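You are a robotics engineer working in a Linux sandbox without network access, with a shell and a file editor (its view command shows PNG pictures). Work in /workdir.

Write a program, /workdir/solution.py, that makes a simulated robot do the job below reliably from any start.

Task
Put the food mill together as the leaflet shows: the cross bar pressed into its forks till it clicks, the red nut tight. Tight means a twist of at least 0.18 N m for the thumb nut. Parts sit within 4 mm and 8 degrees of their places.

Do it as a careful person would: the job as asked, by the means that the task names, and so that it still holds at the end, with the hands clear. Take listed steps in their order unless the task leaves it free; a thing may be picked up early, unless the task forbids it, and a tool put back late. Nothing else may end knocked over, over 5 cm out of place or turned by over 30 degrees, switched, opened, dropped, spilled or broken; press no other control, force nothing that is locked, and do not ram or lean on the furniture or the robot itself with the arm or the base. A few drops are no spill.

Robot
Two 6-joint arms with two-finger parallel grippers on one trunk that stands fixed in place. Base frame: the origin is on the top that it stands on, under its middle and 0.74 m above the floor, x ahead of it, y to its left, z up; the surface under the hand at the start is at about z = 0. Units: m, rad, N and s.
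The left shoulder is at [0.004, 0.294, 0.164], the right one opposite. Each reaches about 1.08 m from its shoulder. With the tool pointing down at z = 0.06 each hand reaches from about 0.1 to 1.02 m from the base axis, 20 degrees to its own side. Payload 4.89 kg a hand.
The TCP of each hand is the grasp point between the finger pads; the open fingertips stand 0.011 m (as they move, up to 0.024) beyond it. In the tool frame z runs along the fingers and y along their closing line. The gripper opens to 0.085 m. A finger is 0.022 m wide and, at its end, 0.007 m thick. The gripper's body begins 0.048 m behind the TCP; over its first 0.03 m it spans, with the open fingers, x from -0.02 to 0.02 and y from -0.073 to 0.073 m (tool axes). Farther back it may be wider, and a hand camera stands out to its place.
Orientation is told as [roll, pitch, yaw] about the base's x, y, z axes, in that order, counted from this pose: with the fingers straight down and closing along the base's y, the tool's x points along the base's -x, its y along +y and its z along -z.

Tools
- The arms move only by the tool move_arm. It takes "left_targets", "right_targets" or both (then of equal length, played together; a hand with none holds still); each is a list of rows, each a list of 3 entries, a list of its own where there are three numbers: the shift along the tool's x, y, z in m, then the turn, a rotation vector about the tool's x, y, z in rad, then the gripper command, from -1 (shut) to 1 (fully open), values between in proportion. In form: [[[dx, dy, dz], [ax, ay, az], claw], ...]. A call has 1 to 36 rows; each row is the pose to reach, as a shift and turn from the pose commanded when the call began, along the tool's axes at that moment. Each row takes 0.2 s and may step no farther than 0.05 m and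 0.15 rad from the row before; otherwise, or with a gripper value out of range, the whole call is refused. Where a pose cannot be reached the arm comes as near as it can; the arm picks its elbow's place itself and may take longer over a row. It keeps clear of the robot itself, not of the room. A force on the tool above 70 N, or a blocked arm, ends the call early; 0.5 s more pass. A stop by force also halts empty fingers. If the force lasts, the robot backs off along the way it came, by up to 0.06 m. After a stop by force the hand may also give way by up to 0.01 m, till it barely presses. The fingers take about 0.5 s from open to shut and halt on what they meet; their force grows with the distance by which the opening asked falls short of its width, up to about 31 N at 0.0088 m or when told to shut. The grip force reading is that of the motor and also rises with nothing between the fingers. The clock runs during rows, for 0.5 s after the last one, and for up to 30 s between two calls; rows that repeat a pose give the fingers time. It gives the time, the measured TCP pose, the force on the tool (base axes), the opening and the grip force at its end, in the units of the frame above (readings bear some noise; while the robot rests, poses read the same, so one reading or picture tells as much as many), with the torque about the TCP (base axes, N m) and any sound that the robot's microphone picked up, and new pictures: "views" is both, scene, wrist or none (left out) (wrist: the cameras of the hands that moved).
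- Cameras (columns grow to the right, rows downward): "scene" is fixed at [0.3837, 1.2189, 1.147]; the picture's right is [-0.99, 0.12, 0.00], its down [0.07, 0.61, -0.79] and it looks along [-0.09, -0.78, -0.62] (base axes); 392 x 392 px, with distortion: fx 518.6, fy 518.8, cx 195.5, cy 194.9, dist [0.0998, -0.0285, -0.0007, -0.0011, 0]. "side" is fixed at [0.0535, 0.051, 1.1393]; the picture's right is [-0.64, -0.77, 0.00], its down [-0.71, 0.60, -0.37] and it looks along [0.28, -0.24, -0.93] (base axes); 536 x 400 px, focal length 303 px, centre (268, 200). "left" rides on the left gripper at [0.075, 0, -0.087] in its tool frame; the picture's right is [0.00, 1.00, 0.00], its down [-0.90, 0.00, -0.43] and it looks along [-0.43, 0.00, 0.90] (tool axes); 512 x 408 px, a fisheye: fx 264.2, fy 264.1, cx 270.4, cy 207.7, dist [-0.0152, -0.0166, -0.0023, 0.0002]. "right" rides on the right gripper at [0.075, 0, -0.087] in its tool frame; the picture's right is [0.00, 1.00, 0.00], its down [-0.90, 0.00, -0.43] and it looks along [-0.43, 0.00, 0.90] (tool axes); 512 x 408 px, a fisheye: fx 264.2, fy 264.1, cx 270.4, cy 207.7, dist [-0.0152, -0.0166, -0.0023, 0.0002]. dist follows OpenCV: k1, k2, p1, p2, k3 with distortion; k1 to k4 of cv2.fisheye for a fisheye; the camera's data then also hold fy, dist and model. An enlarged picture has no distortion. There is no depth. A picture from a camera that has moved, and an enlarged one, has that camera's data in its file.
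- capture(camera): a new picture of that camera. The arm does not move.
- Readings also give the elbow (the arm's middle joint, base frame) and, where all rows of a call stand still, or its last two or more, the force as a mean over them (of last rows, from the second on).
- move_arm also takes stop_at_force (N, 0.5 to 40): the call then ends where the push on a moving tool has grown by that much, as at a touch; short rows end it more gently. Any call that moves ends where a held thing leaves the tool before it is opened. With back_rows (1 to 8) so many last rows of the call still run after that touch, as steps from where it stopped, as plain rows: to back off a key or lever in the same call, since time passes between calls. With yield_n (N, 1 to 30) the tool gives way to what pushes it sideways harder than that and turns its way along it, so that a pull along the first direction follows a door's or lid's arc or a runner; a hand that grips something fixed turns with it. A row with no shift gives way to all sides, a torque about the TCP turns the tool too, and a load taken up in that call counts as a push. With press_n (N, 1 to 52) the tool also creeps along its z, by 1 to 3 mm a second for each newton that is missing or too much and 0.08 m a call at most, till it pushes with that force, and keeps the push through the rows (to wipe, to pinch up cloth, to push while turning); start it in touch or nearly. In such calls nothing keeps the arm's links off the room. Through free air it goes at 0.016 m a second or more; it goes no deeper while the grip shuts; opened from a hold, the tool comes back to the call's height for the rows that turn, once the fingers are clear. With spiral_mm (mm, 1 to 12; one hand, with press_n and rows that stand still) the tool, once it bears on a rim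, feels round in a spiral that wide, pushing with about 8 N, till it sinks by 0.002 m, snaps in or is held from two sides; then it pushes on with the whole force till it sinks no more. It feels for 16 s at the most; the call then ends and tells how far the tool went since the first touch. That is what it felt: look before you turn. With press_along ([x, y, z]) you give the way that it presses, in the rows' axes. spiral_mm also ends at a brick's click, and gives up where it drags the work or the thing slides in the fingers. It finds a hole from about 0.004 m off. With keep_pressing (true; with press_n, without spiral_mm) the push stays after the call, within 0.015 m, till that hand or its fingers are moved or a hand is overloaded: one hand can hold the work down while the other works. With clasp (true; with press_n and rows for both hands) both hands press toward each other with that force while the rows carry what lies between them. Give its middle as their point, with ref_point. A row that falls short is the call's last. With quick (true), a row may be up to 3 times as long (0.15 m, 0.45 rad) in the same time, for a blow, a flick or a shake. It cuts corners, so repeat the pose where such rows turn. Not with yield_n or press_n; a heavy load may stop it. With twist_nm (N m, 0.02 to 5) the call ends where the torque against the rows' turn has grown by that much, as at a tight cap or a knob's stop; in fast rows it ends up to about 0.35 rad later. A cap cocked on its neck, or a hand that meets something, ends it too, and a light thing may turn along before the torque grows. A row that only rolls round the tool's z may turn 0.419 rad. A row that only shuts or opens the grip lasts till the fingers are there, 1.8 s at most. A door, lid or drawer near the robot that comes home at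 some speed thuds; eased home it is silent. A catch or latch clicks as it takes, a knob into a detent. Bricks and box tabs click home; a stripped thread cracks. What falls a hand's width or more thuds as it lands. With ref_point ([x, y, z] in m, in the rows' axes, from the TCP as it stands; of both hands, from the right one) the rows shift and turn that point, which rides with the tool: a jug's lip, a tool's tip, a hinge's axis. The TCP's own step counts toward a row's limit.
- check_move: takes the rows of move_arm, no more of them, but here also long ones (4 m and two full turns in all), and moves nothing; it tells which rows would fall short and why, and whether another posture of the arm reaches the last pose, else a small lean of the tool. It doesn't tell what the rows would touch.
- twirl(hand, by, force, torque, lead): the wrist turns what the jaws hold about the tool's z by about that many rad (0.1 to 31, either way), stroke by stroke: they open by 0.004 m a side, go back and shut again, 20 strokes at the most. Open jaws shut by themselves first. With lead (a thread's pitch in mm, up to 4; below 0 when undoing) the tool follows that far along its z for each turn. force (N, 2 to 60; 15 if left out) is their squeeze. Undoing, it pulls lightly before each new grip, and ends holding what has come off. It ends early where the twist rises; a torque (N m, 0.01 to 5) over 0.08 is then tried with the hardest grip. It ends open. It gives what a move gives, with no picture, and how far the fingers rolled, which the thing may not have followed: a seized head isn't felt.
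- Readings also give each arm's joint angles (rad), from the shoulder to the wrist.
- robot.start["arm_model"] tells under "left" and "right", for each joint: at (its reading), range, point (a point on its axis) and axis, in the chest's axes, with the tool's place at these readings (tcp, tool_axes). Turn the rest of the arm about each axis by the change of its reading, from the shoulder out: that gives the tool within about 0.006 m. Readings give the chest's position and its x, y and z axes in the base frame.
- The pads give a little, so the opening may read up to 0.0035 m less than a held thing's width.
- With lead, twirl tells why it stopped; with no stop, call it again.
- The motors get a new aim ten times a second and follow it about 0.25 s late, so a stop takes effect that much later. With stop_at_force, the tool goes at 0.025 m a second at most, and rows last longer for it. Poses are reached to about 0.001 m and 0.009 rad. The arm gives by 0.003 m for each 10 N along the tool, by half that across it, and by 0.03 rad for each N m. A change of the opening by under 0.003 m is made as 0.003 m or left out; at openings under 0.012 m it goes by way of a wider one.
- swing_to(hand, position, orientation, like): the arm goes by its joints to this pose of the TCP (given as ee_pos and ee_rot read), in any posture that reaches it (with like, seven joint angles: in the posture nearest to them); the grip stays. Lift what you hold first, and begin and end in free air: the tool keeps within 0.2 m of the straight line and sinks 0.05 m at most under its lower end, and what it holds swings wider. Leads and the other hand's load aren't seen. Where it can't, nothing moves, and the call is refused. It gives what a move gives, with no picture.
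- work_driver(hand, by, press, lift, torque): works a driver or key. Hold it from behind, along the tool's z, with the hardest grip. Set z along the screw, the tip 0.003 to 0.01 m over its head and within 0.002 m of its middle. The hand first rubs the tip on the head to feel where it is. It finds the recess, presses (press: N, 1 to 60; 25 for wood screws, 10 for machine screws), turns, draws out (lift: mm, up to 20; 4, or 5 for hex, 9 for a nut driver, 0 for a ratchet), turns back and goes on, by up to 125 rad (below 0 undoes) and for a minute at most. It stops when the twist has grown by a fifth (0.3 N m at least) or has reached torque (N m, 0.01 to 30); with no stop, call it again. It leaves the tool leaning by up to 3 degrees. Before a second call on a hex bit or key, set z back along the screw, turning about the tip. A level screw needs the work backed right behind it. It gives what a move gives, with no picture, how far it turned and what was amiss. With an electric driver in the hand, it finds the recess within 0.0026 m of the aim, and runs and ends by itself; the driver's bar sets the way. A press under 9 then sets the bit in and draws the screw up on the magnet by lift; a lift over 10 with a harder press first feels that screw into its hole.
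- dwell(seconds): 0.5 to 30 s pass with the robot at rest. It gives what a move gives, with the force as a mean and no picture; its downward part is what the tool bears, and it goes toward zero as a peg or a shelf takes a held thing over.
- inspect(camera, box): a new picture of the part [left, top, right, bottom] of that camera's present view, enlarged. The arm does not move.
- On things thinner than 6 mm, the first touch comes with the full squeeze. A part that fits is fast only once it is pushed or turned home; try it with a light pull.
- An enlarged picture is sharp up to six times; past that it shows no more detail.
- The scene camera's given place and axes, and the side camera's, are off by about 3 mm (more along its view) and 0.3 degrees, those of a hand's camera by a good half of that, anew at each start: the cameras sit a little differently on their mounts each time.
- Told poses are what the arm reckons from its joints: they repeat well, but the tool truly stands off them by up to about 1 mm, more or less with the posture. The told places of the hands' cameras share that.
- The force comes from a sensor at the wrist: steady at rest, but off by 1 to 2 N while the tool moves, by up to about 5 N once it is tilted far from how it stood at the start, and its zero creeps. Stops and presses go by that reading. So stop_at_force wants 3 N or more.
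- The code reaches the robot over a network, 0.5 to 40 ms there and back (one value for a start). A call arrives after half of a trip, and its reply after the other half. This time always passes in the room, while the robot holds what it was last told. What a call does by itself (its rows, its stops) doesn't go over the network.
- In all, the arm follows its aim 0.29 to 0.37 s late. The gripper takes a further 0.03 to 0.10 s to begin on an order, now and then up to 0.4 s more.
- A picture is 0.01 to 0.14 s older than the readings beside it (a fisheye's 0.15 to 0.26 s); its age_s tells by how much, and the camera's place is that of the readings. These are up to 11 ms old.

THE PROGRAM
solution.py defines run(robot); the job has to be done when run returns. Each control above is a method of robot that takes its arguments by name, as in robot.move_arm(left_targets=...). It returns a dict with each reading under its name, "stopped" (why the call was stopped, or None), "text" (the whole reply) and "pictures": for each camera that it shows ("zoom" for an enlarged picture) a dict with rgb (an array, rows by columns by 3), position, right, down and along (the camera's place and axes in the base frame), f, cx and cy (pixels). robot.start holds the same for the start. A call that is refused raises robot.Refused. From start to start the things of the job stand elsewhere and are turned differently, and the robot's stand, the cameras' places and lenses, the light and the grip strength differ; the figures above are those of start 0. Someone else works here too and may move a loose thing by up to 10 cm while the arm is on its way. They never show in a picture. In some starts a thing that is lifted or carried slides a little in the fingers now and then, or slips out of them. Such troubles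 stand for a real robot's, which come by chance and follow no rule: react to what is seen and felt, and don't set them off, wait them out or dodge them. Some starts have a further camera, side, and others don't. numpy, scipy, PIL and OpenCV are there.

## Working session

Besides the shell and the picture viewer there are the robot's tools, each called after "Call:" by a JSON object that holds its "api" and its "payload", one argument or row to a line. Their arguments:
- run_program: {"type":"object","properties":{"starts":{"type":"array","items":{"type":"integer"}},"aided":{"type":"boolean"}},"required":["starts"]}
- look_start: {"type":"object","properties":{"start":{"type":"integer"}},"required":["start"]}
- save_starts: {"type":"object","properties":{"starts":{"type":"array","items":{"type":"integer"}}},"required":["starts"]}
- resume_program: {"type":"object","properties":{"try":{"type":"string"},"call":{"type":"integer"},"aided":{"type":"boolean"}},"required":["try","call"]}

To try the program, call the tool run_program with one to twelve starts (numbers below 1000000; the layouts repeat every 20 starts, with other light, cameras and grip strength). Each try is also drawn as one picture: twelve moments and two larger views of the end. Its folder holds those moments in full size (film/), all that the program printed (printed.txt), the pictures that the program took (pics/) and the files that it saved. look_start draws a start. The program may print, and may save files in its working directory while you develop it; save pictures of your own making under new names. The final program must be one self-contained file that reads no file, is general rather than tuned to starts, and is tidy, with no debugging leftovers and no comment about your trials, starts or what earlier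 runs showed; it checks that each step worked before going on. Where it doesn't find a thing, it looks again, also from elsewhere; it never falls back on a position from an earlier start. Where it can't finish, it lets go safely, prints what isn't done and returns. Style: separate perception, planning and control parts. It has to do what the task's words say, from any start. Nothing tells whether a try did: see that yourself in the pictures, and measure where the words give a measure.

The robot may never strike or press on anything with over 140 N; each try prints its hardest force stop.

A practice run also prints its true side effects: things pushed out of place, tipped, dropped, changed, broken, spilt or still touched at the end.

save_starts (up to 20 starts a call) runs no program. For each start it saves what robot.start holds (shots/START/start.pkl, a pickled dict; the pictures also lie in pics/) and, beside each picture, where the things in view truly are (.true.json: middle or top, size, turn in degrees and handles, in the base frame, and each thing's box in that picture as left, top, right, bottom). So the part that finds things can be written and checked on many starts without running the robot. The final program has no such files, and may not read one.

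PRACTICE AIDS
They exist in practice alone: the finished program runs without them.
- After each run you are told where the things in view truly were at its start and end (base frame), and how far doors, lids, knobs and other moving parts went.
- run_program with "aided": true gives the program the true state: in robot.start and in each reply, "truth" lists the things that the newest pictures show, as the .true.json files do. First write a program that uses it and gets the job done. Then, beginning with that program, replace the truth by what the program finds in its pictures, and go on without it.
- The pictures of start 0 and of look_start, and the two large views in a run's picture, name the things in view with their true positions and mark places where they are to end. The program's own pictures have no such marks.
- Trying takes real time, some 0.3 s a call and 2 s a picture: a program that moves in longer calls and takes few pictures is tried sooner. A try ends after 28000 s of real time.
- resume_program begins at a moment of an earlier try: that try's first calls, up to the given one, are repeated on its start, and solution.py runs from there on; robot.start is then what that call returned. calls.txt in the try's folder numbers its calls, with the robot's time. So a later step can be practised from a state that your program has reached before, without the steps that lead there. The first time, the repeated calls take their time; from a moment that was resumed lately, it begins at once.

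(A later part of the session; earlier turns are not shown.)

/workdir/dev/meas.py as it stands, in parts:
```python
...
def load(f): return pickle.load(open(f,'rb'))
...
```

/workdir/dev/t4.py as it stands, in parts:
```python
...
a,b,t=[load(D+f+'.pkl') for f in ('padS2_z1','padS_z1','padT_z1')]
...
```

```bash
cd /workdir; cat src/b1_hand.py src/d1_kinematics.py dev/mover.py dev/base.py dev/pm.py
```

```text
def tip_reach(opening):
    """How far the fingertips stand beyond the TCP."""
    return np.sqrt(0.057 ** 2 - (opening / 2 - 0.006) ** 2) - 0.033


@functools.lru_cache(None)
def hand_shape(opening_mm):
    """The gripper in the tool frame, as it blocks the hand camera's view."""
    opening = opening_mm / 1000
    inner, tip, knuckle = opening / 2, tip_reach(opening), -0.06 - 0.3 * opening
    pad = corners((-0.0118, 0.0118), (inner - 0.0002, inner + 0.0078), (tip - 0.04, tip + 0.001))
    back = corners((-0.01, 0.01), (inner + 0.004, inner + 0.014), (tip - 0.04, tip - 0.004))
    links = np.vstack([corners((-0.015, 0.015), (inner + 0.001, inner + 0.02), [tip - 0.036]),
                       corners((-0.021, 0.021), (inner, inner + 0.034), [tip - 0.045]),
                       corners((-0.021, 0.021), [0.004], [-0.07]),
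                       corners((-0.021, 0.021), [0.064 + 0.1 * opening], (knuckle + 0.006, knuckle - 0.01))])
    palm = corners((-0.021, 0.021), (-0.03, 0.03), (-0.1, -0.045))
    return Shape(plain=[palm] + [p * (1, s, 1) for p in (pad, back, links) for s in (1, -1)])


def hand_spheres(opening):
    """The gripper in the tool frame as rows of x, y, z and radius."""
    inner, tip, knuckle = opening / 2, tip_reach(opening), -0.064 - 0.22 * opening
    finger = [(x, inner + 0.004, tip - 0.0045, 0.0045) for x in (-0.007, 0, 0.007)]
    finger += [(x, inner + 0.0065, tip - z, 0.007) for x in (-0.005, 0.005) for z in (0.012, 0.021, 0.03)]
    finger += [(0, inner + 0.008, tip - 0.046, 0.015), (0, inner + 0.021, tip - 0.054, 0.016),
               (0, inner / 2 + 0.037, (tip - 0.054 + knuckle) / 2, 0.02), (0, 0.05 + 0.06 * opening, knuckle, 0.021)]
    body = [(0, 0, -0.075, 0.03), (-0.042, 0, -0.099, 0.028), (0.08, 0, -0.097, 0.023), (0.052, 0, -0.112, 0.012)]
    return np.vstack([body, finger, np.array(finger) * (1, -1, 1, 1)])


# =============================================================================
# Planning
# =============================================================================

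SHOULDER = np.array([0.06, 0.42, 0.164])
UPPER_ARM, FOREARM, WRIST_LINK, HAND_LENGTH = 0.425, 0.392, 0.1, 0.242
UPPER_OFFSET, FORE_OFFSET, WRIST_OFFSET = 0.138, 0.007, 0.134
JOINT_RANGE = np.array([[-2.9, 2.9], [-1.6, 1.9], [0.3, 2.8], [-1.1, 4.7], [0.3, 2.84], [-2.95, 2.95]])
MIRROR = {"left": np.eye(4), "right": np.diag([1.0, -1, 1, 1])}


def solve_joints(side, T, slack=0.0):
    """Joint angles (elbow up) that put the TCP at T, or None."""
    T = MIRROR[side] @ T @ MIRROR[side]
    tool_x, tool_z = T[:3, 0], T[:3, 2]
    wrist = T[:3, 3] - HAND_LENGTH * tool_z - SHOULDER
    distance = np.hypot(wrist[0], wrist[1])
    if distance < WRIST_OFFSET + 0.02:
        return None
    pan = wrap(-np.arctan2(wrist[1], wrist[0]) - np.arcsin(WRIST_OFFSET / distance))
    ahead, inward = np.array([np.cos(pan), -np.sin(pan), 0]), np.array([-np.sin(pan), -np.cos(pan), 0])
    pitch = np.arctan2(tool_z @ ahead, tool_z[2]) % (2 * np.pi) - np.pi / 2
    link = np.sin(pitch) * ahead + np.cos(pitch) * Z
    goal = wrist - WRIST_LINK * link
    out, up = goal @ ahead, goal[2]
    cosine = (out ** 2 + up ** 2 - UPPER_ARM ** 2 - FOREARM ** 2) / (2 * UPPER_ARM * FOREARM)
    if abs(cosine) > 1:
        return None
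    elbow = np.arccos(cosine)
    lift = np.arctan2(out, up) - np.arctan2(FOREARM * np.sin(elbow), UPPER_ARM + FOREARM * cosine)
    q = np.array([pan, lift, elbow, lift + elbow - pitch + np.pi / 2, np.arccos(np.clip(tool_z @ inward, -1, 1)),
                  np.arctan2(tool_x @ np.cross(tool_z, link), -tool_x @ link)])
    return q if np.all(q >= JOINT_RANGE[:, 0] - slack) and np.all(q <= JOINT_RANGE[:, 1] + slack) else None


def skeleton(side, q):
    """For rows of joint angles: the TCP poses and the links as (start, end, radius)."""
    pan, lift, elbow, bend, swing, roll = np.atleast_2d(q).T[:, :, None]
    ahead, inward = np.cos(pan) * X - np.sin(pan) * Y, -np.sin(pan) * X - np.cos(pan) * Y

    def pointing(angle):
        return np.sin(angle) * ahead + np.cos(angle) * Z

    base = SHOULDER + 0 * ahead
    knee = base + UPPER_ARM * pointing(lift)
    cuff = knee + FOREARM * pointing(lift + elbow) + FORE_OFFSET * inward
    pitch = lift + elbow - bend + np.pi / 2
    link = pointing(pitch)
    hinge = cuff + (WRIST_OFFSET - FORE_OFFSET) * inward
    wrist = hinge + WRIST_LINK * link
    tool_z = np.sin(swing) * pointing(pitch + np.pi / 2) + np.cos(swing) * inward
    tool_x = -link * np.cos(roll) + np.sin(roll) * np.cross(tool_z, link)
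    T = np.tile(np.eye(4), (len(base), 1, 1))
    T[:, :3] = np.stack([tool_x, np.cross(tool_z, tool_x), tool_z, wrist + HAND_LENGTH * tool_z], -1)
    links = [(base - 0.1 * Z, base + 0.02 * Z, 0.06),
             (base + 0.04 * inward, base + 0.158 * inward, 0.06),
             (base + UPPER_OFFSET * inward, knee + UPPER_OFFSET * inward, 0.05),
             (knee + 0.02 * inward, knee + 0.15 * inward, 0.058),
             (knee + FORE_OFFSET * inward, cuff, 0.04),
             (cuff - 0.02 * inward, hinge, 0.04),
             (hinge - 0.015 * link, wrist + 0.01 * link, 0.04),
             (wrist - 0.02 * tool_z, wrist + 0.14 * tool_z, 0.042)]
    flip = np.diag(MIRROR[side])[:3]
    return MIRROR[side] @ T @ MIRROR[side], [(a * flip, b * flip, r) for a, b, r in links]

import pickle
R0=np.diag([-1.,1,-1])
def tool(p,yaw=0,tilt=0,roll=0):
    T=pose(p); T[:3,:3]=Rotation.from_euler('xyz',[roll,tilt,yaw]).as_matrix()@R0; return T
class M:
    def __init__(s,robot): s.robot=robot; s.last=robot.start; s.claw={'left':1.0,'right':1.0}
    def T(s,side):
        e=s.last[side+'_ee_rot']; return tool(s.last[side+'_ee_pos'],e[2],e[1],e[0])
    def rows(s,side,Ts):
        I=inverse(s.T(side)); return [[(I@T)[:3,3].tolist(),rotvec_of(I@T).tolist(),s.claw[side]] for T in Ts]
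    def jpath(s,side,T,n=None):
        q0=solve_joints(side,s.T(side),0.2); q1=solve_joints(side,T)
        if q1 is None: return None
        n=n or int(max(np.abs(q1-q0).max()/0.08,np.linalg.norm(T[:3,3]-s.T(side)[:3,3])/0.03))+1
        return list(skeleton(side,np.linspace(q0,q1,n+1)[1:])[0])
    def play(s,side,Ts,**kw):
        Ts=list(Ts)+[Ts[-1]]*2
        while Ts:
            ch,Ts=Ts[:24],Ts[24:]
            s.last=s.robot.move_arm(**{side+'_targets':s.rows(side,ch)},**kw)
            if s.last['stopped'] or 'reach' in s.last['text']: print('!!',s.last['text'][-300:])
    def go(s,side,T): s.play(side,s.jpath(side,T))
    def line(s,side,T): s.play(side,between(s.T(side),T,0.04,0.13))
    def shot(s,cam,name,box=None):
        r=s.robot.capture(camera=cam) if box is None else s.robot.inspect(camera=cam,box=box)
        p=r['pictures'][cam if box is None else 'zoom']; p['cam']=cam; p['read']={k:v for k,v in r.items() if k not in('pictures','text')}
        pickle.dump(p,open(name+'.pkl','wb')); return p
import numpy as np, cv2, pickle
from scipy.spatial.transform import Rotation as Rot
R0=np.diag([-1.,1.,-1.])
def rpy2R(r): return Rot.from_euler('xyz',r).as_matrix()@R0
def R2rpy(R): return Rot.from_matrix(R@R0.T).as_euler('xyz')
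class Arm:
    def __init__(s,robot,side):
        s.robot=robot; s.side=side; s.last=robot.start; s.claw=float(np.clip(robot.start[side+'_opening']/0.085*2-1,-1,1))
    @property
    def p(s): return np.array(s.last[s.side+'_ee_pos'])
    @property
    def R(s): return rpy2R(s.last[s.side+'_ee_rot'])
    def rows(s,rows,**kw):
        s.last=s.robot.move_arm(**{s.side+'_targets':rows},**kw); return s.last
    def go(s,p=None,R=None,claw=None,step=0.04,astep=0.14,hold=0,**kw):
        if claw is not None: s.claw=claw
        while True:
            p0,Rc=s.p,s.R
            d=Rc.T@(np.array(p if p is not None else p0)-p0); a=Rot.from_matrix(Rc.T@(R if R is not None else Rc)).as_rotvec()
            n=int(max(1,np.ceil(np.linalg.norm(d)/step),np.ceil(np.linalg.norm(a)/astep)))
            m=min(n,36-hold)
            rows=[[list(map(float,d*(i+1)/n)),list(map(float,a*(i+1)/n)),s.claw] for i in range(m)]
            rows+= [rows[-1]]*hold
            r=s.rows(rows,**kw)
            if m==n or r['stopped']: return r
def save(name,pic):
    cv2.imwrite(name+'.png',pic['rgb'][...,::-1]); pickle.dump(pic,open(name+'.pkl','wb'))
def project(pic,P):
    P=np.atleast_2d(P)-pic['position']
    x,y,z=P@pic['right'],P@pic['down'],P@pic['along']
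    if pic.get('model')=='fisheye':
        r=np.hypot(x,y); t=np.arctan2(r,z); k=pic['dist']
        td=t*(1+k[0]*t**2+k[1]*t**4+k[2]*t**6+k[3]*t**8); s=td/np.maximum(r,1e-12); u,v=x*s,y*s
    else:
        u,v=x/z,y/z
        if pic.get('model')=='radial':
            k=pic['dist']; r2=u*u+v*v; f=1+k[0]*r2+k[1]*r2**2+k[4]*r2**3
            u,v=u*f+2*k[2]*u*v+k[3]*(r2+2*u*u), v*f+k[2]*(r2+2*v*v)+2*k[3]*u*v
    return np.stack([pic['cx']+pic['f']*u,pic['cy']+pic.get('fy',pic['f'])*v],-1)
def zoom(robot,cam,pic,P,half):
    c=project(pic,P)[0]; d=np.linalg.norm(np.array(P)-pic['position']); h=half/d*pic['f']
    H,W=pic['rgb'].shape[:2]
    box=[int(max(0,c[0]-h)),int(max(0,c[1]-h)),int(min(W,c[0]+h)),int(min(H,c[1]+h))]
    return robot.inspect(camera=cam,box=box)
def look_pose(target,dist,az,el):
    """tool pose so that the camera looks at target from dist, heading az, looking down by el."""
    pitch=-(np.radians(90-25.54)-el)
    R=rpy2R([0,pitch,az]); along=R@np.array([-0.431,0,0.902])
    cam=np.array(target)-dist*along
    return cam-R@np.array([0.075,0,-0.087]),R
def goto(A,p,rpy,claw=None,**kw):
    """straight line, Euler angles interpolated, yaw kept inside the wrist's range"""
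    if claw is not None: A.claw=claw
    q=A.last[A.side+'_joint angles']; e0=np.array(A.last[A.side+'_ee_rot'])
    y0=q[6]-q[0] if A.side=='left' else q[0]-q[6]
    e0[2]+=2*np.pi*np.round((y0-e0[2])/(2*np.pi))
    e1=np.array(rpy,float); p0=A.p; p=np.array(p,float)
    n=int(max(1,np.ceil(np.linalg.norm(p-p0)/0.045),np.ceil(np.linalg.norm(e1-e0)/0.14)))
    pts=[(p0+(p-p0)*i/n,rpy2R(e0+(e1-e0)*i/n)) for i in range(1,n+1)]
    pts+=[pts[-1]]*2
    while pts:
        ch,pts=pts[:20],pts[20:]
        pc,Rc=A.p,A.R
        rows=[[list(map(float,Rc.T@(a-pc))),list(map(float,Rot.from_matrix(Rc.T@b).as_rotvec())),A.claw] for a,b in ch]
        r=A.rows(rows,**(kw if not pts else {}))
        if r['stopped']: print('STOP',r['text']); break
    return r
def short(A):
    r=A.last; s=A.side
    extra=[l for l in r['text'].split('\n') if not l.startswith(('left_','right_','chest','time','left joints','right joints','stopped in'))]
    return 't%.1f p=%s rot=%s F=%s T=%s open=%s gf=%s stop=%s %s'%(r['time'],r[s+'_ee_pos'],r[s+'_ee_rot'],r[s+'_ft_force'],r[s+'_ft_torque'],r[s+'_opening'],r[s+'_gripper_force'],(r['stopped'] or '')[:80],extra)
def grip(A,w,n=3):
    A.claw=float(np.clip(w/0.0425-1,-1,1)); return A.rows([[[0,0,0],[0,0,0],A.claw]]*n)
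def push(A,dz,n,**kw):
    return A.rows([[[0,0,dz*(i+1)/n],[0,0,0],A.claw] for i in range(n)],**kw)
def shot(A,name,zs=(),wide=True):
    robot=A.robot
    r=robot.capture(camera=A.side); pic=r['pictures'][A.side]
    pic['tcp']=A.p; pic['R']=A.R; pic['truth']=r.get('truth'); save(name,pic)
    for i,(Q,h) in enumerate(zs):
        try:
            z=zoom(robot,A.side,pic,Q,h)['pictures']['zoom']; z['tcp']=A.p; z['R']=A.R; z['opening']=A.last[A.side+'_opening']; save(name+'_z%d'%i,z)
        except robot.Refused as x: print(x)
    return pic
def tr(A,name):
    for t in A.last.get('truth',[]):
        if t['name']==name: return t['centre'],t['yaw'],t['tilt'],t['foot_top_z']
import sys,pickle,numpy as np,cv2
def mont(ims,n,out='/workdir/pics/m.png',names=None):
    H=max(i.shape[0] for i in ims); W=max(i.shape[1] for i in ims)
    ims=[cv2.copyMakeBorder(np.ascontiguousarray(i),0,H-i.shape[0],0,W-i.shape[1],0) for i in ims]
    for i,t in zip(ims,names or []): cv2.putText(i,t,(3,12),0,0.42,(255,255,0),1,cv2.LINE_AA)
    while len(ims)%n: ims.append(ims[0]*0)
    cv2.imwrite(out,np.vstack([np.hstack(ims[i:i+n]) for i in range(0,len(ims),n)])[...,::-1])
if __name__=='__main__':
    fs=sys.argv[2:]; mont([pickle.load(open(f,'rb'))['rgb'] for f in fs],int(sys.argv[1]),names=['/'.join(f.split('/')[-2:]) for f in fs])
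```

```bash
cd /workdir; cat dev/meas.py dev/t2.py dev/t4.py | head -220; python -c "
import pickle
s=pickle.load(open('shots/3/start.pkl','rb'))
print(s.keys())
for k,p in s['pictures'].items(): print(k,{a:(b if a!='rgb' else b.shape) for a,b in p.items()})
p=pickle.load(open('runs/016_start24/left0.pkl','rb'))
for t in p['read']['truth']: print(t)
print({a:(b if a not in('rgb','read') else 0) for a,b in p.items()})
print(p['read'].keys())
"
```

```text
import sys; sys.path.insert(0,'/workdir/dev')
from base import *
from scipy.optimize import least_squares
np.set_printoptions(precision=4,suppress=True,linewidth=200)
def load(f): return pickle.load(open(f,'rb'))
def adj(pic,m):
    """m: camera-frame shift (3) and turn (3)"""
    C=np.stack([pic['right'],pic['down'],pic['along']],1); U,_,V=np.linalg.svd(C); C=U@V
    q=dict(pic); q['position']=pic['position']+C@m[:3]; C=C@Rot.from_rotvec(m[3:]).as_matrix()
    q['right'],q['down'],q['along']=C.T; return q
def feat(pic,s=1.0):
    im=np.sqrt(pic['rgb'].astype(np.float32)/255); return cv2.GaussianBlur(im,(0,0),s)
def find(pic,P,T,w):
    uv=project(pic,P); t=project(pic,P+1e-4*T)-uv; t/=np.linalg.norm(t,axis=1,keepdims=True)+1e-12; n=np.stack([-t[:,1],t[:,0]],1)
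    s=np.arange(-w-1,w+1.01,0.5); F=pic.setdefault('F',feat(pic)); acc=0
    for k in (-2,-1,0,1,2):
        g=(uv[:,None]+s[None,:,None]*n[:,None]+k*t[:,None]).astype(np.float32)
        acc=acc+cv2.remap(F,g[...,0],g[...,1],cv2.INTER_LINEAR,borderMode=cv2.BORDER_REPLICATE)/5
    d=np.linalg.norm(acc[:,2:]-acc[:,:-2],axis=2); s=s[1:-1]
    i=np.clip((d*np.exp(-0.5*(s/w)**2)).argmax(1),1,len(s)-2); r=np.arange(len(P))
    a,b,c=d[r,i-1],d[r,i],d[r,i+1]; off=s[i]+0.5*np.clip(0.5*(a-c)/np.minimum(a-2*b+c,-1e-9),-1,1)
    H,W=F.shape[:2]
    ok=(b>0.012)&(b>=a)&(b>=c)&(uv[:,0]>3)&(uv[:,0]<W-4)&(uv[:,1]>3)&(uv[:,1]<H-4)
    return uv+off[:,None]*n,n,ok
def circle(c,r,n=90):
    a=np.linspace(0,2*np.pi,n,endpoint=False)+0.01; return np.array(c)+r*np.stack([np.cos(a),np.sin(a),0*a],1),np.stack([-np.sin(a),np.cos(a),0*a],1)
def seg(a,b,n=8):
    a,b=np.array(a,float),np.array(b,float); s=(np.arange(n)+1)/(n+1); return a+s[:,None]*(b-a),np.tile((b-a)/np.linalg.norm(b-a),(n,1))
def cat(*e): return np.vstack([x[0] for x in e]),np.vstack([x[1] for x in e])
def place(e,p,yaw):
    R=Rot.from_euler('z',yaw).as_matrix(); return e[0]@R.T+p,e[1]@R.T
def fit(x0,build,ws=(12,8,5,3,2,2),prior=None,verbose=True):
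    """build(x)-> list of (pic,P,T)"""
    x=np.array(x0,float)
    for w in ws:
        obs=[find(*b,w) for b in build(x)]
        def res(y):
            r=[(((project(b[0],b[1])-o[0])*o[1]).sum(1))[o[2]] for b,o in zip(build(y),obs)]
            if prior is not None: r.append(prior(y))
            return np.concatenate(r)
        s=least_squares(res,x,loss='cauchy',f_scale=max(0.5,w/4),x_scale=1e-3,diff_step=None); x=s.x
    if verbose:
        print('mad px',[round(float(np.median(np.abs((((project(b[0],b[1])-o[0])*o[1]).sum(1))[o[2]]))),2) for b,o in zip(build(x),obs)])
    return x
def show(bs,out='/workdir/pics/m.png',n=4,k=1):
    ims=[]
    for pic,P,T in bs:
        im=cv2.resize(pic['rgb'],None,fx=k,fy=k,interpolation=cv2.INTER_CUBIC)
        for u in (project(pic,P)+0.5)*k-0.5:
            if np.abs(u).max()<5000: cv2.circle(im,(int(round(u[0]*16)),int(round(u[1]*16))),14,(255,0,255),-1,cv2.LINE_AA,4)
        ims.append(cv2.copyMakeBorder(im,0,512*k-im.shape[0],0,0,0))
    while len(ims)%n: ims.append(ims[0]*0)
    cv2.imwrite(out,np.vstack([np.hstack(ims[i:i+n]) for i in range(0,len(ims),n)])[...,::-1])
def ray(pic,uv):
    uv=np.atleast_2d(uv); d=((uv[:,0]-pic['cx'])/pic['f'])[:,None]*pic['right']+((uv[:,1]-pic['cy'])/pic['f'])[:,None]*pic['down']+pic['along']; return d
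def onplane(pic,uv,z):
    d=ray(pic,uv); return pic['position']+d*((z-pic['position'][2])/d[:,2])[:,None]
def tri(obs):
    A=0;b=0
    for pic,uv in obs:
        d=ray(pic,uv)[0]; d/=np.linalg.norm(d); M=np.eye(3)-np.outer(d,d); A=A+M; b=b+M@pic['position']
    return np.linalg.solve(A,b)
from meas import *
D='/workdir/runs/005_start1/'
for side in ('left','right'):
    z0=[load(D+f'{side}{k}_z0.pkl') for k in range(6)]; z1=[load(D+f'{side}{k}_z1.pkl') for k in (4,5)]+[load(D+f'{side}{k}.pkl') for k in range(4)]
    for p in z0+z1: p['F']=feat(p)
    # bootstrap: per-view ledge circle
    for p in z0:
        x=fit([0.3995,0.114,0.05],lambda x:[(p,*cat(circle([x[0],x[1],x[2]],0.05),circle([x[0],x[1],x[2]],0.0628)))],ws=(20,12,8,4,2),verbose=False); print(x)
    def build(x):
        m=x[:6]; c=x[6:8]; out=[]
        for p in z0: out.append((adj(p,m),*cat(circle([*c,x[8]],x[9]),circle([*c,x[8]],x[10]))))
        for p in z1: out.append((adj(p,m),*cat(circle([*c,x[11]],x[12]),circle([*c,x[11]],x[13]))))
        return out
    x=fit([0]*6+[0.3995,0.114,0.05,0.05,0.0628,0.112,0.0945,0.098],build,ws=(10,6,4,3,2,2),prior=lambda y:np.r_[y[:3]/0.002,y[3:6]/0.003]*3)
    print(side,x[:6]*1e3,x[6:]*1e3)
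    show(build(x))
from meas import *
D='/workdir/runs/004_start0/'; D3='/workdir/runs/003_start0/'
a,b,t=[load(D+f+'.pkl') for f in ('padS2_z1','padS_z1','padT_z1')]
k=1/1.8867
tip=tri([(a,np.array((497,737))*k),(b,np.array((497,736))*k),(t,np.array((481,491))*k)]); print('tip',tip)
V=[load(D+f+'.pkl') for f in ('padT_z0','padS_z0','padS2_z0','padS2_z2','padS_z2','padT_z1')]
def blades(r,z0,z1,zi0,zi1,ri=0.0105):
    out=[]
    for s in (0,np.pi):
        an=s+np.radians(np.arange(7)*20); v=np.stack([r*np.cos(an),r*np.sin(an),np.linspace(z0,z1,7)],1)
        for i in range(6): out.append(seg(v[i],v[i+1],5))
        out.append(seg([ri*np.cos(an[0]),ri*np.sin(an[0]),zi0],v[0],14)); out.append(seg([ri*np.cos(an[6]),ri*np.sin(an[6]),zi1],v[6],14))
    return cat(*out)
s=512/483
for u in [(1196,538),(1041,845),(1381,614),(1225,920)]:
    p=onplane(V[0],(np.array(u)-[966,483])*s,0.01)[0]-tip; print(np.degrees(np.arctan2(p[1],p[0])),np.hypot(*p[:2]))
best=None
for z0,z1 in ((0.002,0.02),(0.02,0.002)):
  for y0 in (4,64):
    build=lambda x:[(adj(p,x[9:15]),*place(blades(*x[4:9]),x[:3]*[1,1,0],x[3])) for p in V]
    x=fit([tip[0],tip[1],0,np.radians(y0),0.056,z0,z1,z0,z1]+[0]*6,build,ws=(25,20,12,8,5,3,2),prior=lambda y:np.r_[y[9:12]/0.002,y[12:]/0.003,y[2]*1e3]*2)
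    print(y0,x*1e3,np.degrees(x[3]))
    if z0<z1 and y0==4: show(build(x),n=3)
dict_keys(['stopped', 'text', 'time', 'left_ee_pos', 'left_ee_rot', 'left_ft_force', 'left_ft_torque', 'left_opening', 'left_gripper_force', 'left_joint angles', 'left_elbow', 'right_ee_pos', 'right_ee_rot', 'right_ft_force', 'right_ft_torque', 'right_opening', 'right_gripper_force', 'right_joint angles', 'right_elbow', 'chest position', 'chest axes', 'pictures', 'arm_model'])
scene {'position': array([0.1412, 0.543 , 0.9573]), 'right': array([-0.967 , -0.2549,  0.    ]), 'down': array([-0.2082,  0.7897, -0.577 ]), 'along': array([ 0.1471, -0.558 , -0.8167]), 'f': 447.9, 'cx': 195.5, 'cy': 194.9, 'fy': 448.1, 'dist': array([ 0.0998, -0.0285, -0.0007, -0.0011,  0.    ]), 'model': 'radial', 'age_s': 0.077, 'rgb': (392, 392, 3)}
right {'position': array([ 0.3844, -0.121 ,  0.495 ]), 'right': array([-2.5e-03,  1.0e+00, -8.0e-04]), 'down': array([0.9038, 0.0026, 0.428 ]), 'along': array([ 4.280e-01,  4.000e-04, -9.038e-01]), 'f': 264.2, 'cx': 270.4, 'cy': 207.7, 'fy': 264.1, 'dist': array([-0.0152, -0.0166, -0.0023,  0.0002]), 'model': 'fisheye', 'age_s': 0.222, 'rgb': (408, 512, 3)}
left {'position': array([0.4078, 0.2852, 0.4277]), 'right': array([-6.e-04,  1.e+00,  0.e+00]), 'down': array([9.029e-01, 4.000e-04, 4.300e-01]), 'along': array([ 4.300e-01,  2.000e-04, -9.029e-01]), 'f': 264.2, 'cx': 270.4, 'cy': 207.7, 'fy': 264.1, 'dist': array([-0.0152, -0.0166, -0.0023,  0.0002]), 'model': 'fisheye', 'age_s': 0.196, 'rgb': (408, 512, 3)}
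side {'position': array([-0.3438,  0.8598,  1.5324]), 'right': array([-0.7987, -0.6018,  0.    ]), 'down': array([-0.4722,  0.6267, -0.6199]), 'along': array([ 0.373 , -0.4951, -0.7847]), 'f': 549.5, 'cx': 268.0, 'cy': 200.0, 'age_s': 0.067, 'rgb': (400, 536, 3)}
{'name': 'food mill bowl', 'centre': [0.424, 0.041, 0.064], 'size': [0.218, 0.312, 0.128], 'yaw': -11.0, 'tilt': 0, 'foot_top_z': [0.0, 0.128]}
{'name': 'sieve disc', 'centre': [0.469, -0.352, 0.014], 'size': [0.122, 0.122, 0.027], 'yaw': -116.0, 'tilt': 0, 'foot_top_z': [0.0, 0.027]}
{'name': 'paddle', 'centre': [0.315, -0.33, 0.056], 'size': [0.112, 0.11, 0.112], 'yaw': 1.0, 'tilt': 0, 'foot_top_z': [0.0, 0.112]}
{'name': 'mill crank', 'centre': [0.257, 0.123, 0.02], 'size': [0.024, 0.092, 0.04], 'yaw': 174.0, 'tilt': 0, 'foot_top_z': [0.0, 0.04]}
{'name': 'cross bar', 'centre': [0.266, 0.355, 0.005], 'size': [0.207, 0.02, 0.01], 'yaw': 143.0, 'tilt': 0, 'foot_top_z': [0.0, 0.01]}
{'name': 'thumb nut', 'centre': [0.259, -0.04, 0.008], 'size': [0.027, 0.027, 0.016], 'yaw': -91.0, 'tilt': 0, 'foot_top_z': [0.0, 0.016]}
{'position': array([0.2282, 0.1195, 0.5026]), 'right': array([-0.0056,  1.    ,  0.0016]), 'down': array([0.9795, 0.0052, 0.2014]), 'along': array([ 0.2014,  0.0028, -0.9795]), 'f': 264.2, 'cx': 270.4, 'cy': 207.7, 'fy': 264.1, 'dist': array([-0.0152, -0.0166, -0.0023,  0.0002]), 'model': 'fisheye', 'age_s': 0.211, 'rgb': 0, 'cam': 'left', 'read': 0}
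dict_keys(['stopped', 'taken', 'truth'])
```

```bash
cd /workdir; python dev/pm.py 3 runs/016_start24/left{0,1,2}.pkl runs/016_start24/right{0,1,2}.pkl runs/016_start29/left{0,1,2}.pkl
```

```text
(no output)
```

View /workdir/pics/m.png

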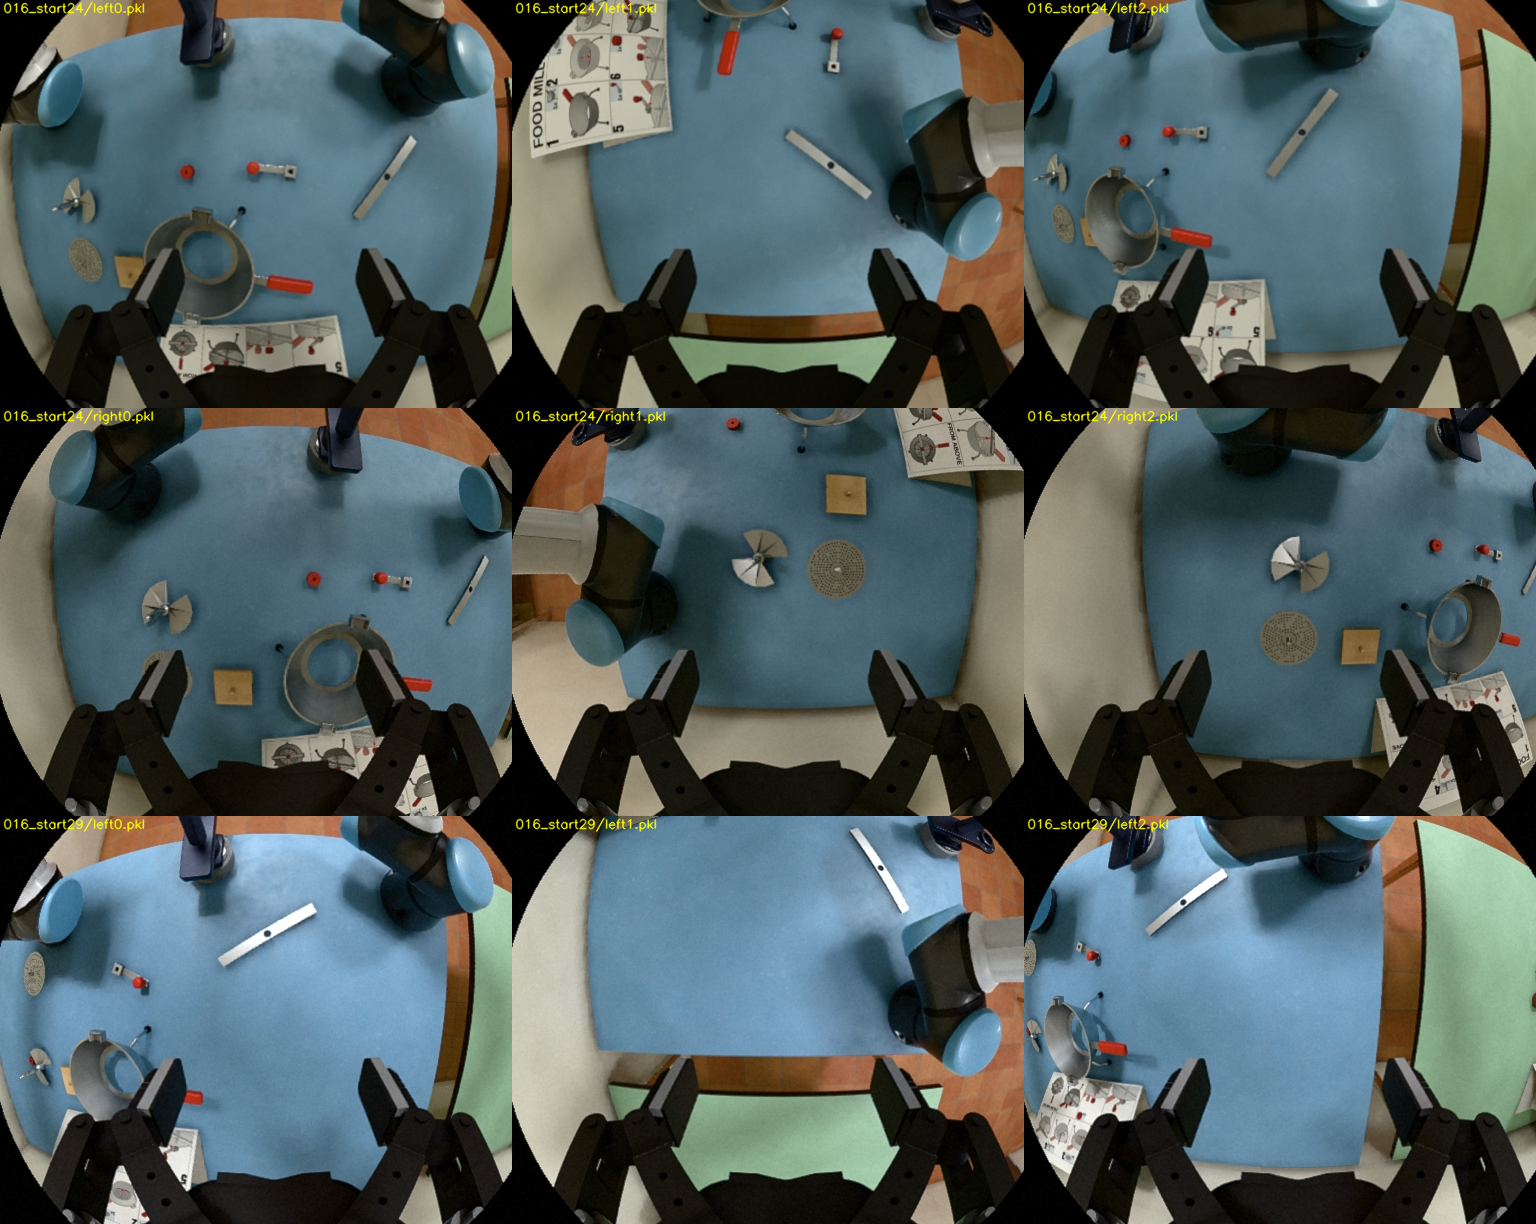

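```bash
cd /workdir; ls runs/003_start0 runs/004_start0 runs/005_start1 runs/007_start1 runs/008_start1 runs/010_start1 runs/011_start1 runs/013_start1 | grep -v png | tr '\n' ' '; python - <<'E'
import pickle,json
p=pickle.load(open('runs/004_start0/padT_z0.pkl','rb')); print({a:b for a,b in p.items() if a not in('rgb','F')})
print(open('shots/0/pics/000_scene.true.json').read()[:1800])
E
ls shots/0 shots/0/pics
```

```text
runs/003_start0: barT.pkl barT_z0.pkl barT_z1.pkl barT_z2.pkl bowlT.pkl bowlT_z0.pkl bowlT_z1.pkl calls.txt crankS.pkl crankS_z0.pkl crankT.pkl crankT_z0.pkl film pics printed.txt solution.py  runs/004_start0: bowlS.pkl bowlS_z0.pkl bowlT.pkl bowlT_z0.pkl bowlT_z1.pkl bowlT_z2.pkl bowlT_z3.pkl calls.txt discS.pkl discS_z0.pkl discS_z1.pkl discT.pkl discT_z0.pkl discT_z1.pkl film forkS.pkl forkS2.pkl forkS2_z0.pkl forkS_z0.pkl forkT.pkl forkT_z0.pkl nutS.pkl nutS_z0.pkl padS.pkl padS2.pkl padS2_z0.pkl padS2_z1.pkl padS2_z2.pkl padS_z0.pkl padS_z1.pkl padS_z2.pkl padT.pkl padT_z0.pkl padT_z1.pkl pics pole.pkl pole_z0.pkl printed.txt solution.py standS.pkl standS_z0.pkl  runs/005_start1: calls.txt film left0.pkl left0_z0.pkl left0_z1.pkl left1.pkl left1_z0.pkl left1_z1.pkl left2.pkl left2_z0.pkl left2_z1.pkl left3.pkl left3_z0.pkl left3_z1.pkl left4.pkl left4_z0.pkl left4_z1.pkl left4_z2.pkl left4_z3.pkl left5.pkl left5_z0.pkl left5_z1.pkl pics printed.txt right0.pkl right0_z0.pkl right0_z1.pkl right1.pkl right1_z0.pkl right1_z1.pkl right2.pkl right2_z0.pkl right2_z1.pkl right3.pkl right3_z0.pkl right3_z1.pkl right4.pkl right4_z0.pkl right4_z1.pkl right4_z2.pkl right4_z3.pkl right5.pkl right5_z0.pkl right5_z1.pkl solution.py  runs/007_start1: bar_held.pkl bar_held_z0.pkl bar_in.pkl bar_in_z0.pkl bar_in_z1.pkl bar_on.pkl bar_over.pkl bar_pre.pkl bar_pre_z0.pkl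 bar_pre_z1.pkl calls.txt disc_held.pkl disc_held_z0.pkl disc_in.pkl disc_in_z0.pkl disc_in_z1.pkl disc_pre.pkl disc_pre_z0.pkl disc_pre_z1.pkl film pad_held.pkl pad_held_z0.pkl pad_in.pkl pad_in_z0.pkl pad_in_z1.pkl pad_over.pkl pad_over_z0.pkl pad_pre.pkl pad_pre_z0.pkl pad_pre_z1.pkl pics printed.txt solution.py  runs/008_start1: bar_held.pkl bar_held_z0.pkl bar_in.pkl bar_in_z0.pkl bar_in_z1.pkl bar_on.pkl bar_over.pkl bar_pre.pkl bar_pre_z0.pkl bar_pre_z1.pkl calls.txt disc_held.pkl disc_held_z0.pkl disc_in.pkl disc_in_z0.pkl disc_in_z1.pkl disc_pre.pkl disc_pre_z0.pkl disc_pre_z1.pkl film pad_held.pkl pad_held_z0.pkl pad_in.pkl pad_in_z0.pkl pad_in_z1.pkl pad_over.pkl pad_over_z0.pkl pad_pre.pkl pad_pre_z0.pkl pad_pre_z1.pkl pics printed.txt solution.py  runs/010_start1: bar_held.pkl bar_held_z0.pkl bar_in.pkl bar_in_z0.pkl bar_in_z1.pkl bar_on.pkl bar_over.pkl bar_pre.pkl bar_pre_z0.pkl bar_pre_z1.pkl calls.txt crank_held.pkl crank_held_z0.pkl crank_in.pkl crank_in_z0.pkl crank_in_z1.pkl crank_on.pkl crank_on_z0.pkl crank_over.pkl crank_over_z0.pkl crank_pre.pkl crank_pre_z0.pkl crank_pre_z1.pkl film nut_held.pkl nut_held_z0.pkl nut_on.pkl nut_on_z0.pkl nut_over.pkl nut_over_z0.pkl nut_pre.pkl nut_pre_z0.pkl pics printed.txt solution.py  runs/011_start1: bar_held.pkl bar_held_z0.pkl bar_in.pkl bar_in_z0.pkl bar_in_z1.pkl bar_on.pkl bar_over.pkl bar_pre.pkl bar_pre_z0.pkl bar_pre_z1.pkl calls.txt crank_held.pkl crank_held_z0.pkl crank_in.pkl crank_in_z0.pkl crank_in_z1.pkl crank_on.pkl crank_on_z0.pkl crank_over.pkl crank_over_z0.pkl crank_pre.pkl crank_pre_z0.pkl crank_pre_z1.pkl film nut_held.pkl nut_held_z0.pkl nut_on.pkl nut_on_z0.pkl nut_over.pkl nut_over_z0.pkl nut_pre.pkl nut_pre_z0.pkl pics printed.txt solution.py  runs/013_start1: blk0.pkl blk0_z0.pkl blk1.pkl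 blk1_z0.pkl calls.txt film pics printed.txt scene0.pkl scene1.pkl scene2.pkl scene3.pkl solution.py tw0.pkl tw0_z0.pkl tw1.pkl tw1_z0.pkl tw2.pkl tw2_z0.pkl tw3.pkl tw3_z0.pkl {'position': array([ 0.3591, -0.3759,  0.3018]), 'right': array([-0.0011,  1.    , -0.0019]), 'down': array([ 1.0e+00,  1.1e-03, -8.0e-04]), 'along': array([-8.0e-04, -1.9e-03, -1.0e+00]), 'f': 1066.7, 'cx': 257.5, 'cy': 259.1, 'age_s': 0.196}
{"time_s": 0.0, "things": [{"name": "food mill bowl", "centre": [0.364, -0.022, 0.064], "size": [0.218, 0.312, 0.128], "yaw": -3.0, "tilt": 0, "foot_top_z": [0.0, 0.128], "box": [120, 183, 190, 250]}, {"name": "sieve disc", "centre": [0.112, -0.265, 0.014], "size": [0.122, 0.122, 0.027], "yaw": -116.0, "tilt": 0, "foot_top_z": [0.0, 0.027], "box": [205, 176, 239, 197]}, {"name": "paddle", "centre": [0.359, -0.376, 0.056], "size": [0.112, 0.11, 0.112], "yaw": 4.0, "tilt": 0, "foot_top_z": [0.0, 0.112], "box": [137, 155, 167, 180]}, {"name": "mill crank", "centre": [0.349, 0.205, 0.02], "size": [0.024, 0.092, 0.04], "yaw": -127.0, "tilt": 0, "foot_top_z": [0.0, 0.04], "box": [152, 275, 182, 299]}, {"name": "cross bar", "centre": [0.172, 0.007, 0.005], "size": [0.207, 0.02, 0.01], "yaw": 89.0, "tilt": 0, "foot_top_z": [0.0, 0.01], "box": [210, 216, 224, 262]}, {"name": "thumb nut", "centre": [0.172, -0.458, 0.008], "size": [0.027, 0.027, 0.016], "yaw": -19.0, "tilt": 0, "foot_top_z": [0.0, 0.016]}, {"name": "leaflet", "centre": [0.628, -0.069, 0.133], "size": [0.42, 0.193, 0.265], "yaw": -100.0, "tilt": 0, "foot_top_z": [0.0, 0.265], "box": [18, 145, 116, 285]}]}
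shots/0:
pics
start.pkl

shots/0/pics:
000_left.json
000_left.png
000_left.true.json
000_right.json
000_right.png
000_right.true.json
000_scene.json
000_scene.png
000_scene.true.json
000_side.json
000_side.png
000_side.true.json
```

```bash
cd /workdir; python dev/pm.py 4 runs/004_start0/{bowlS,bowlT,forkS_z0,forkS2_z0,forkT_z0,discS_z0,discS_z1,padS_z0,padS2_z1,nutS_z0}.pkl runs/003_start0/{crankS_z0,crankT_z0}.pkl
```

```text
(no output)
```

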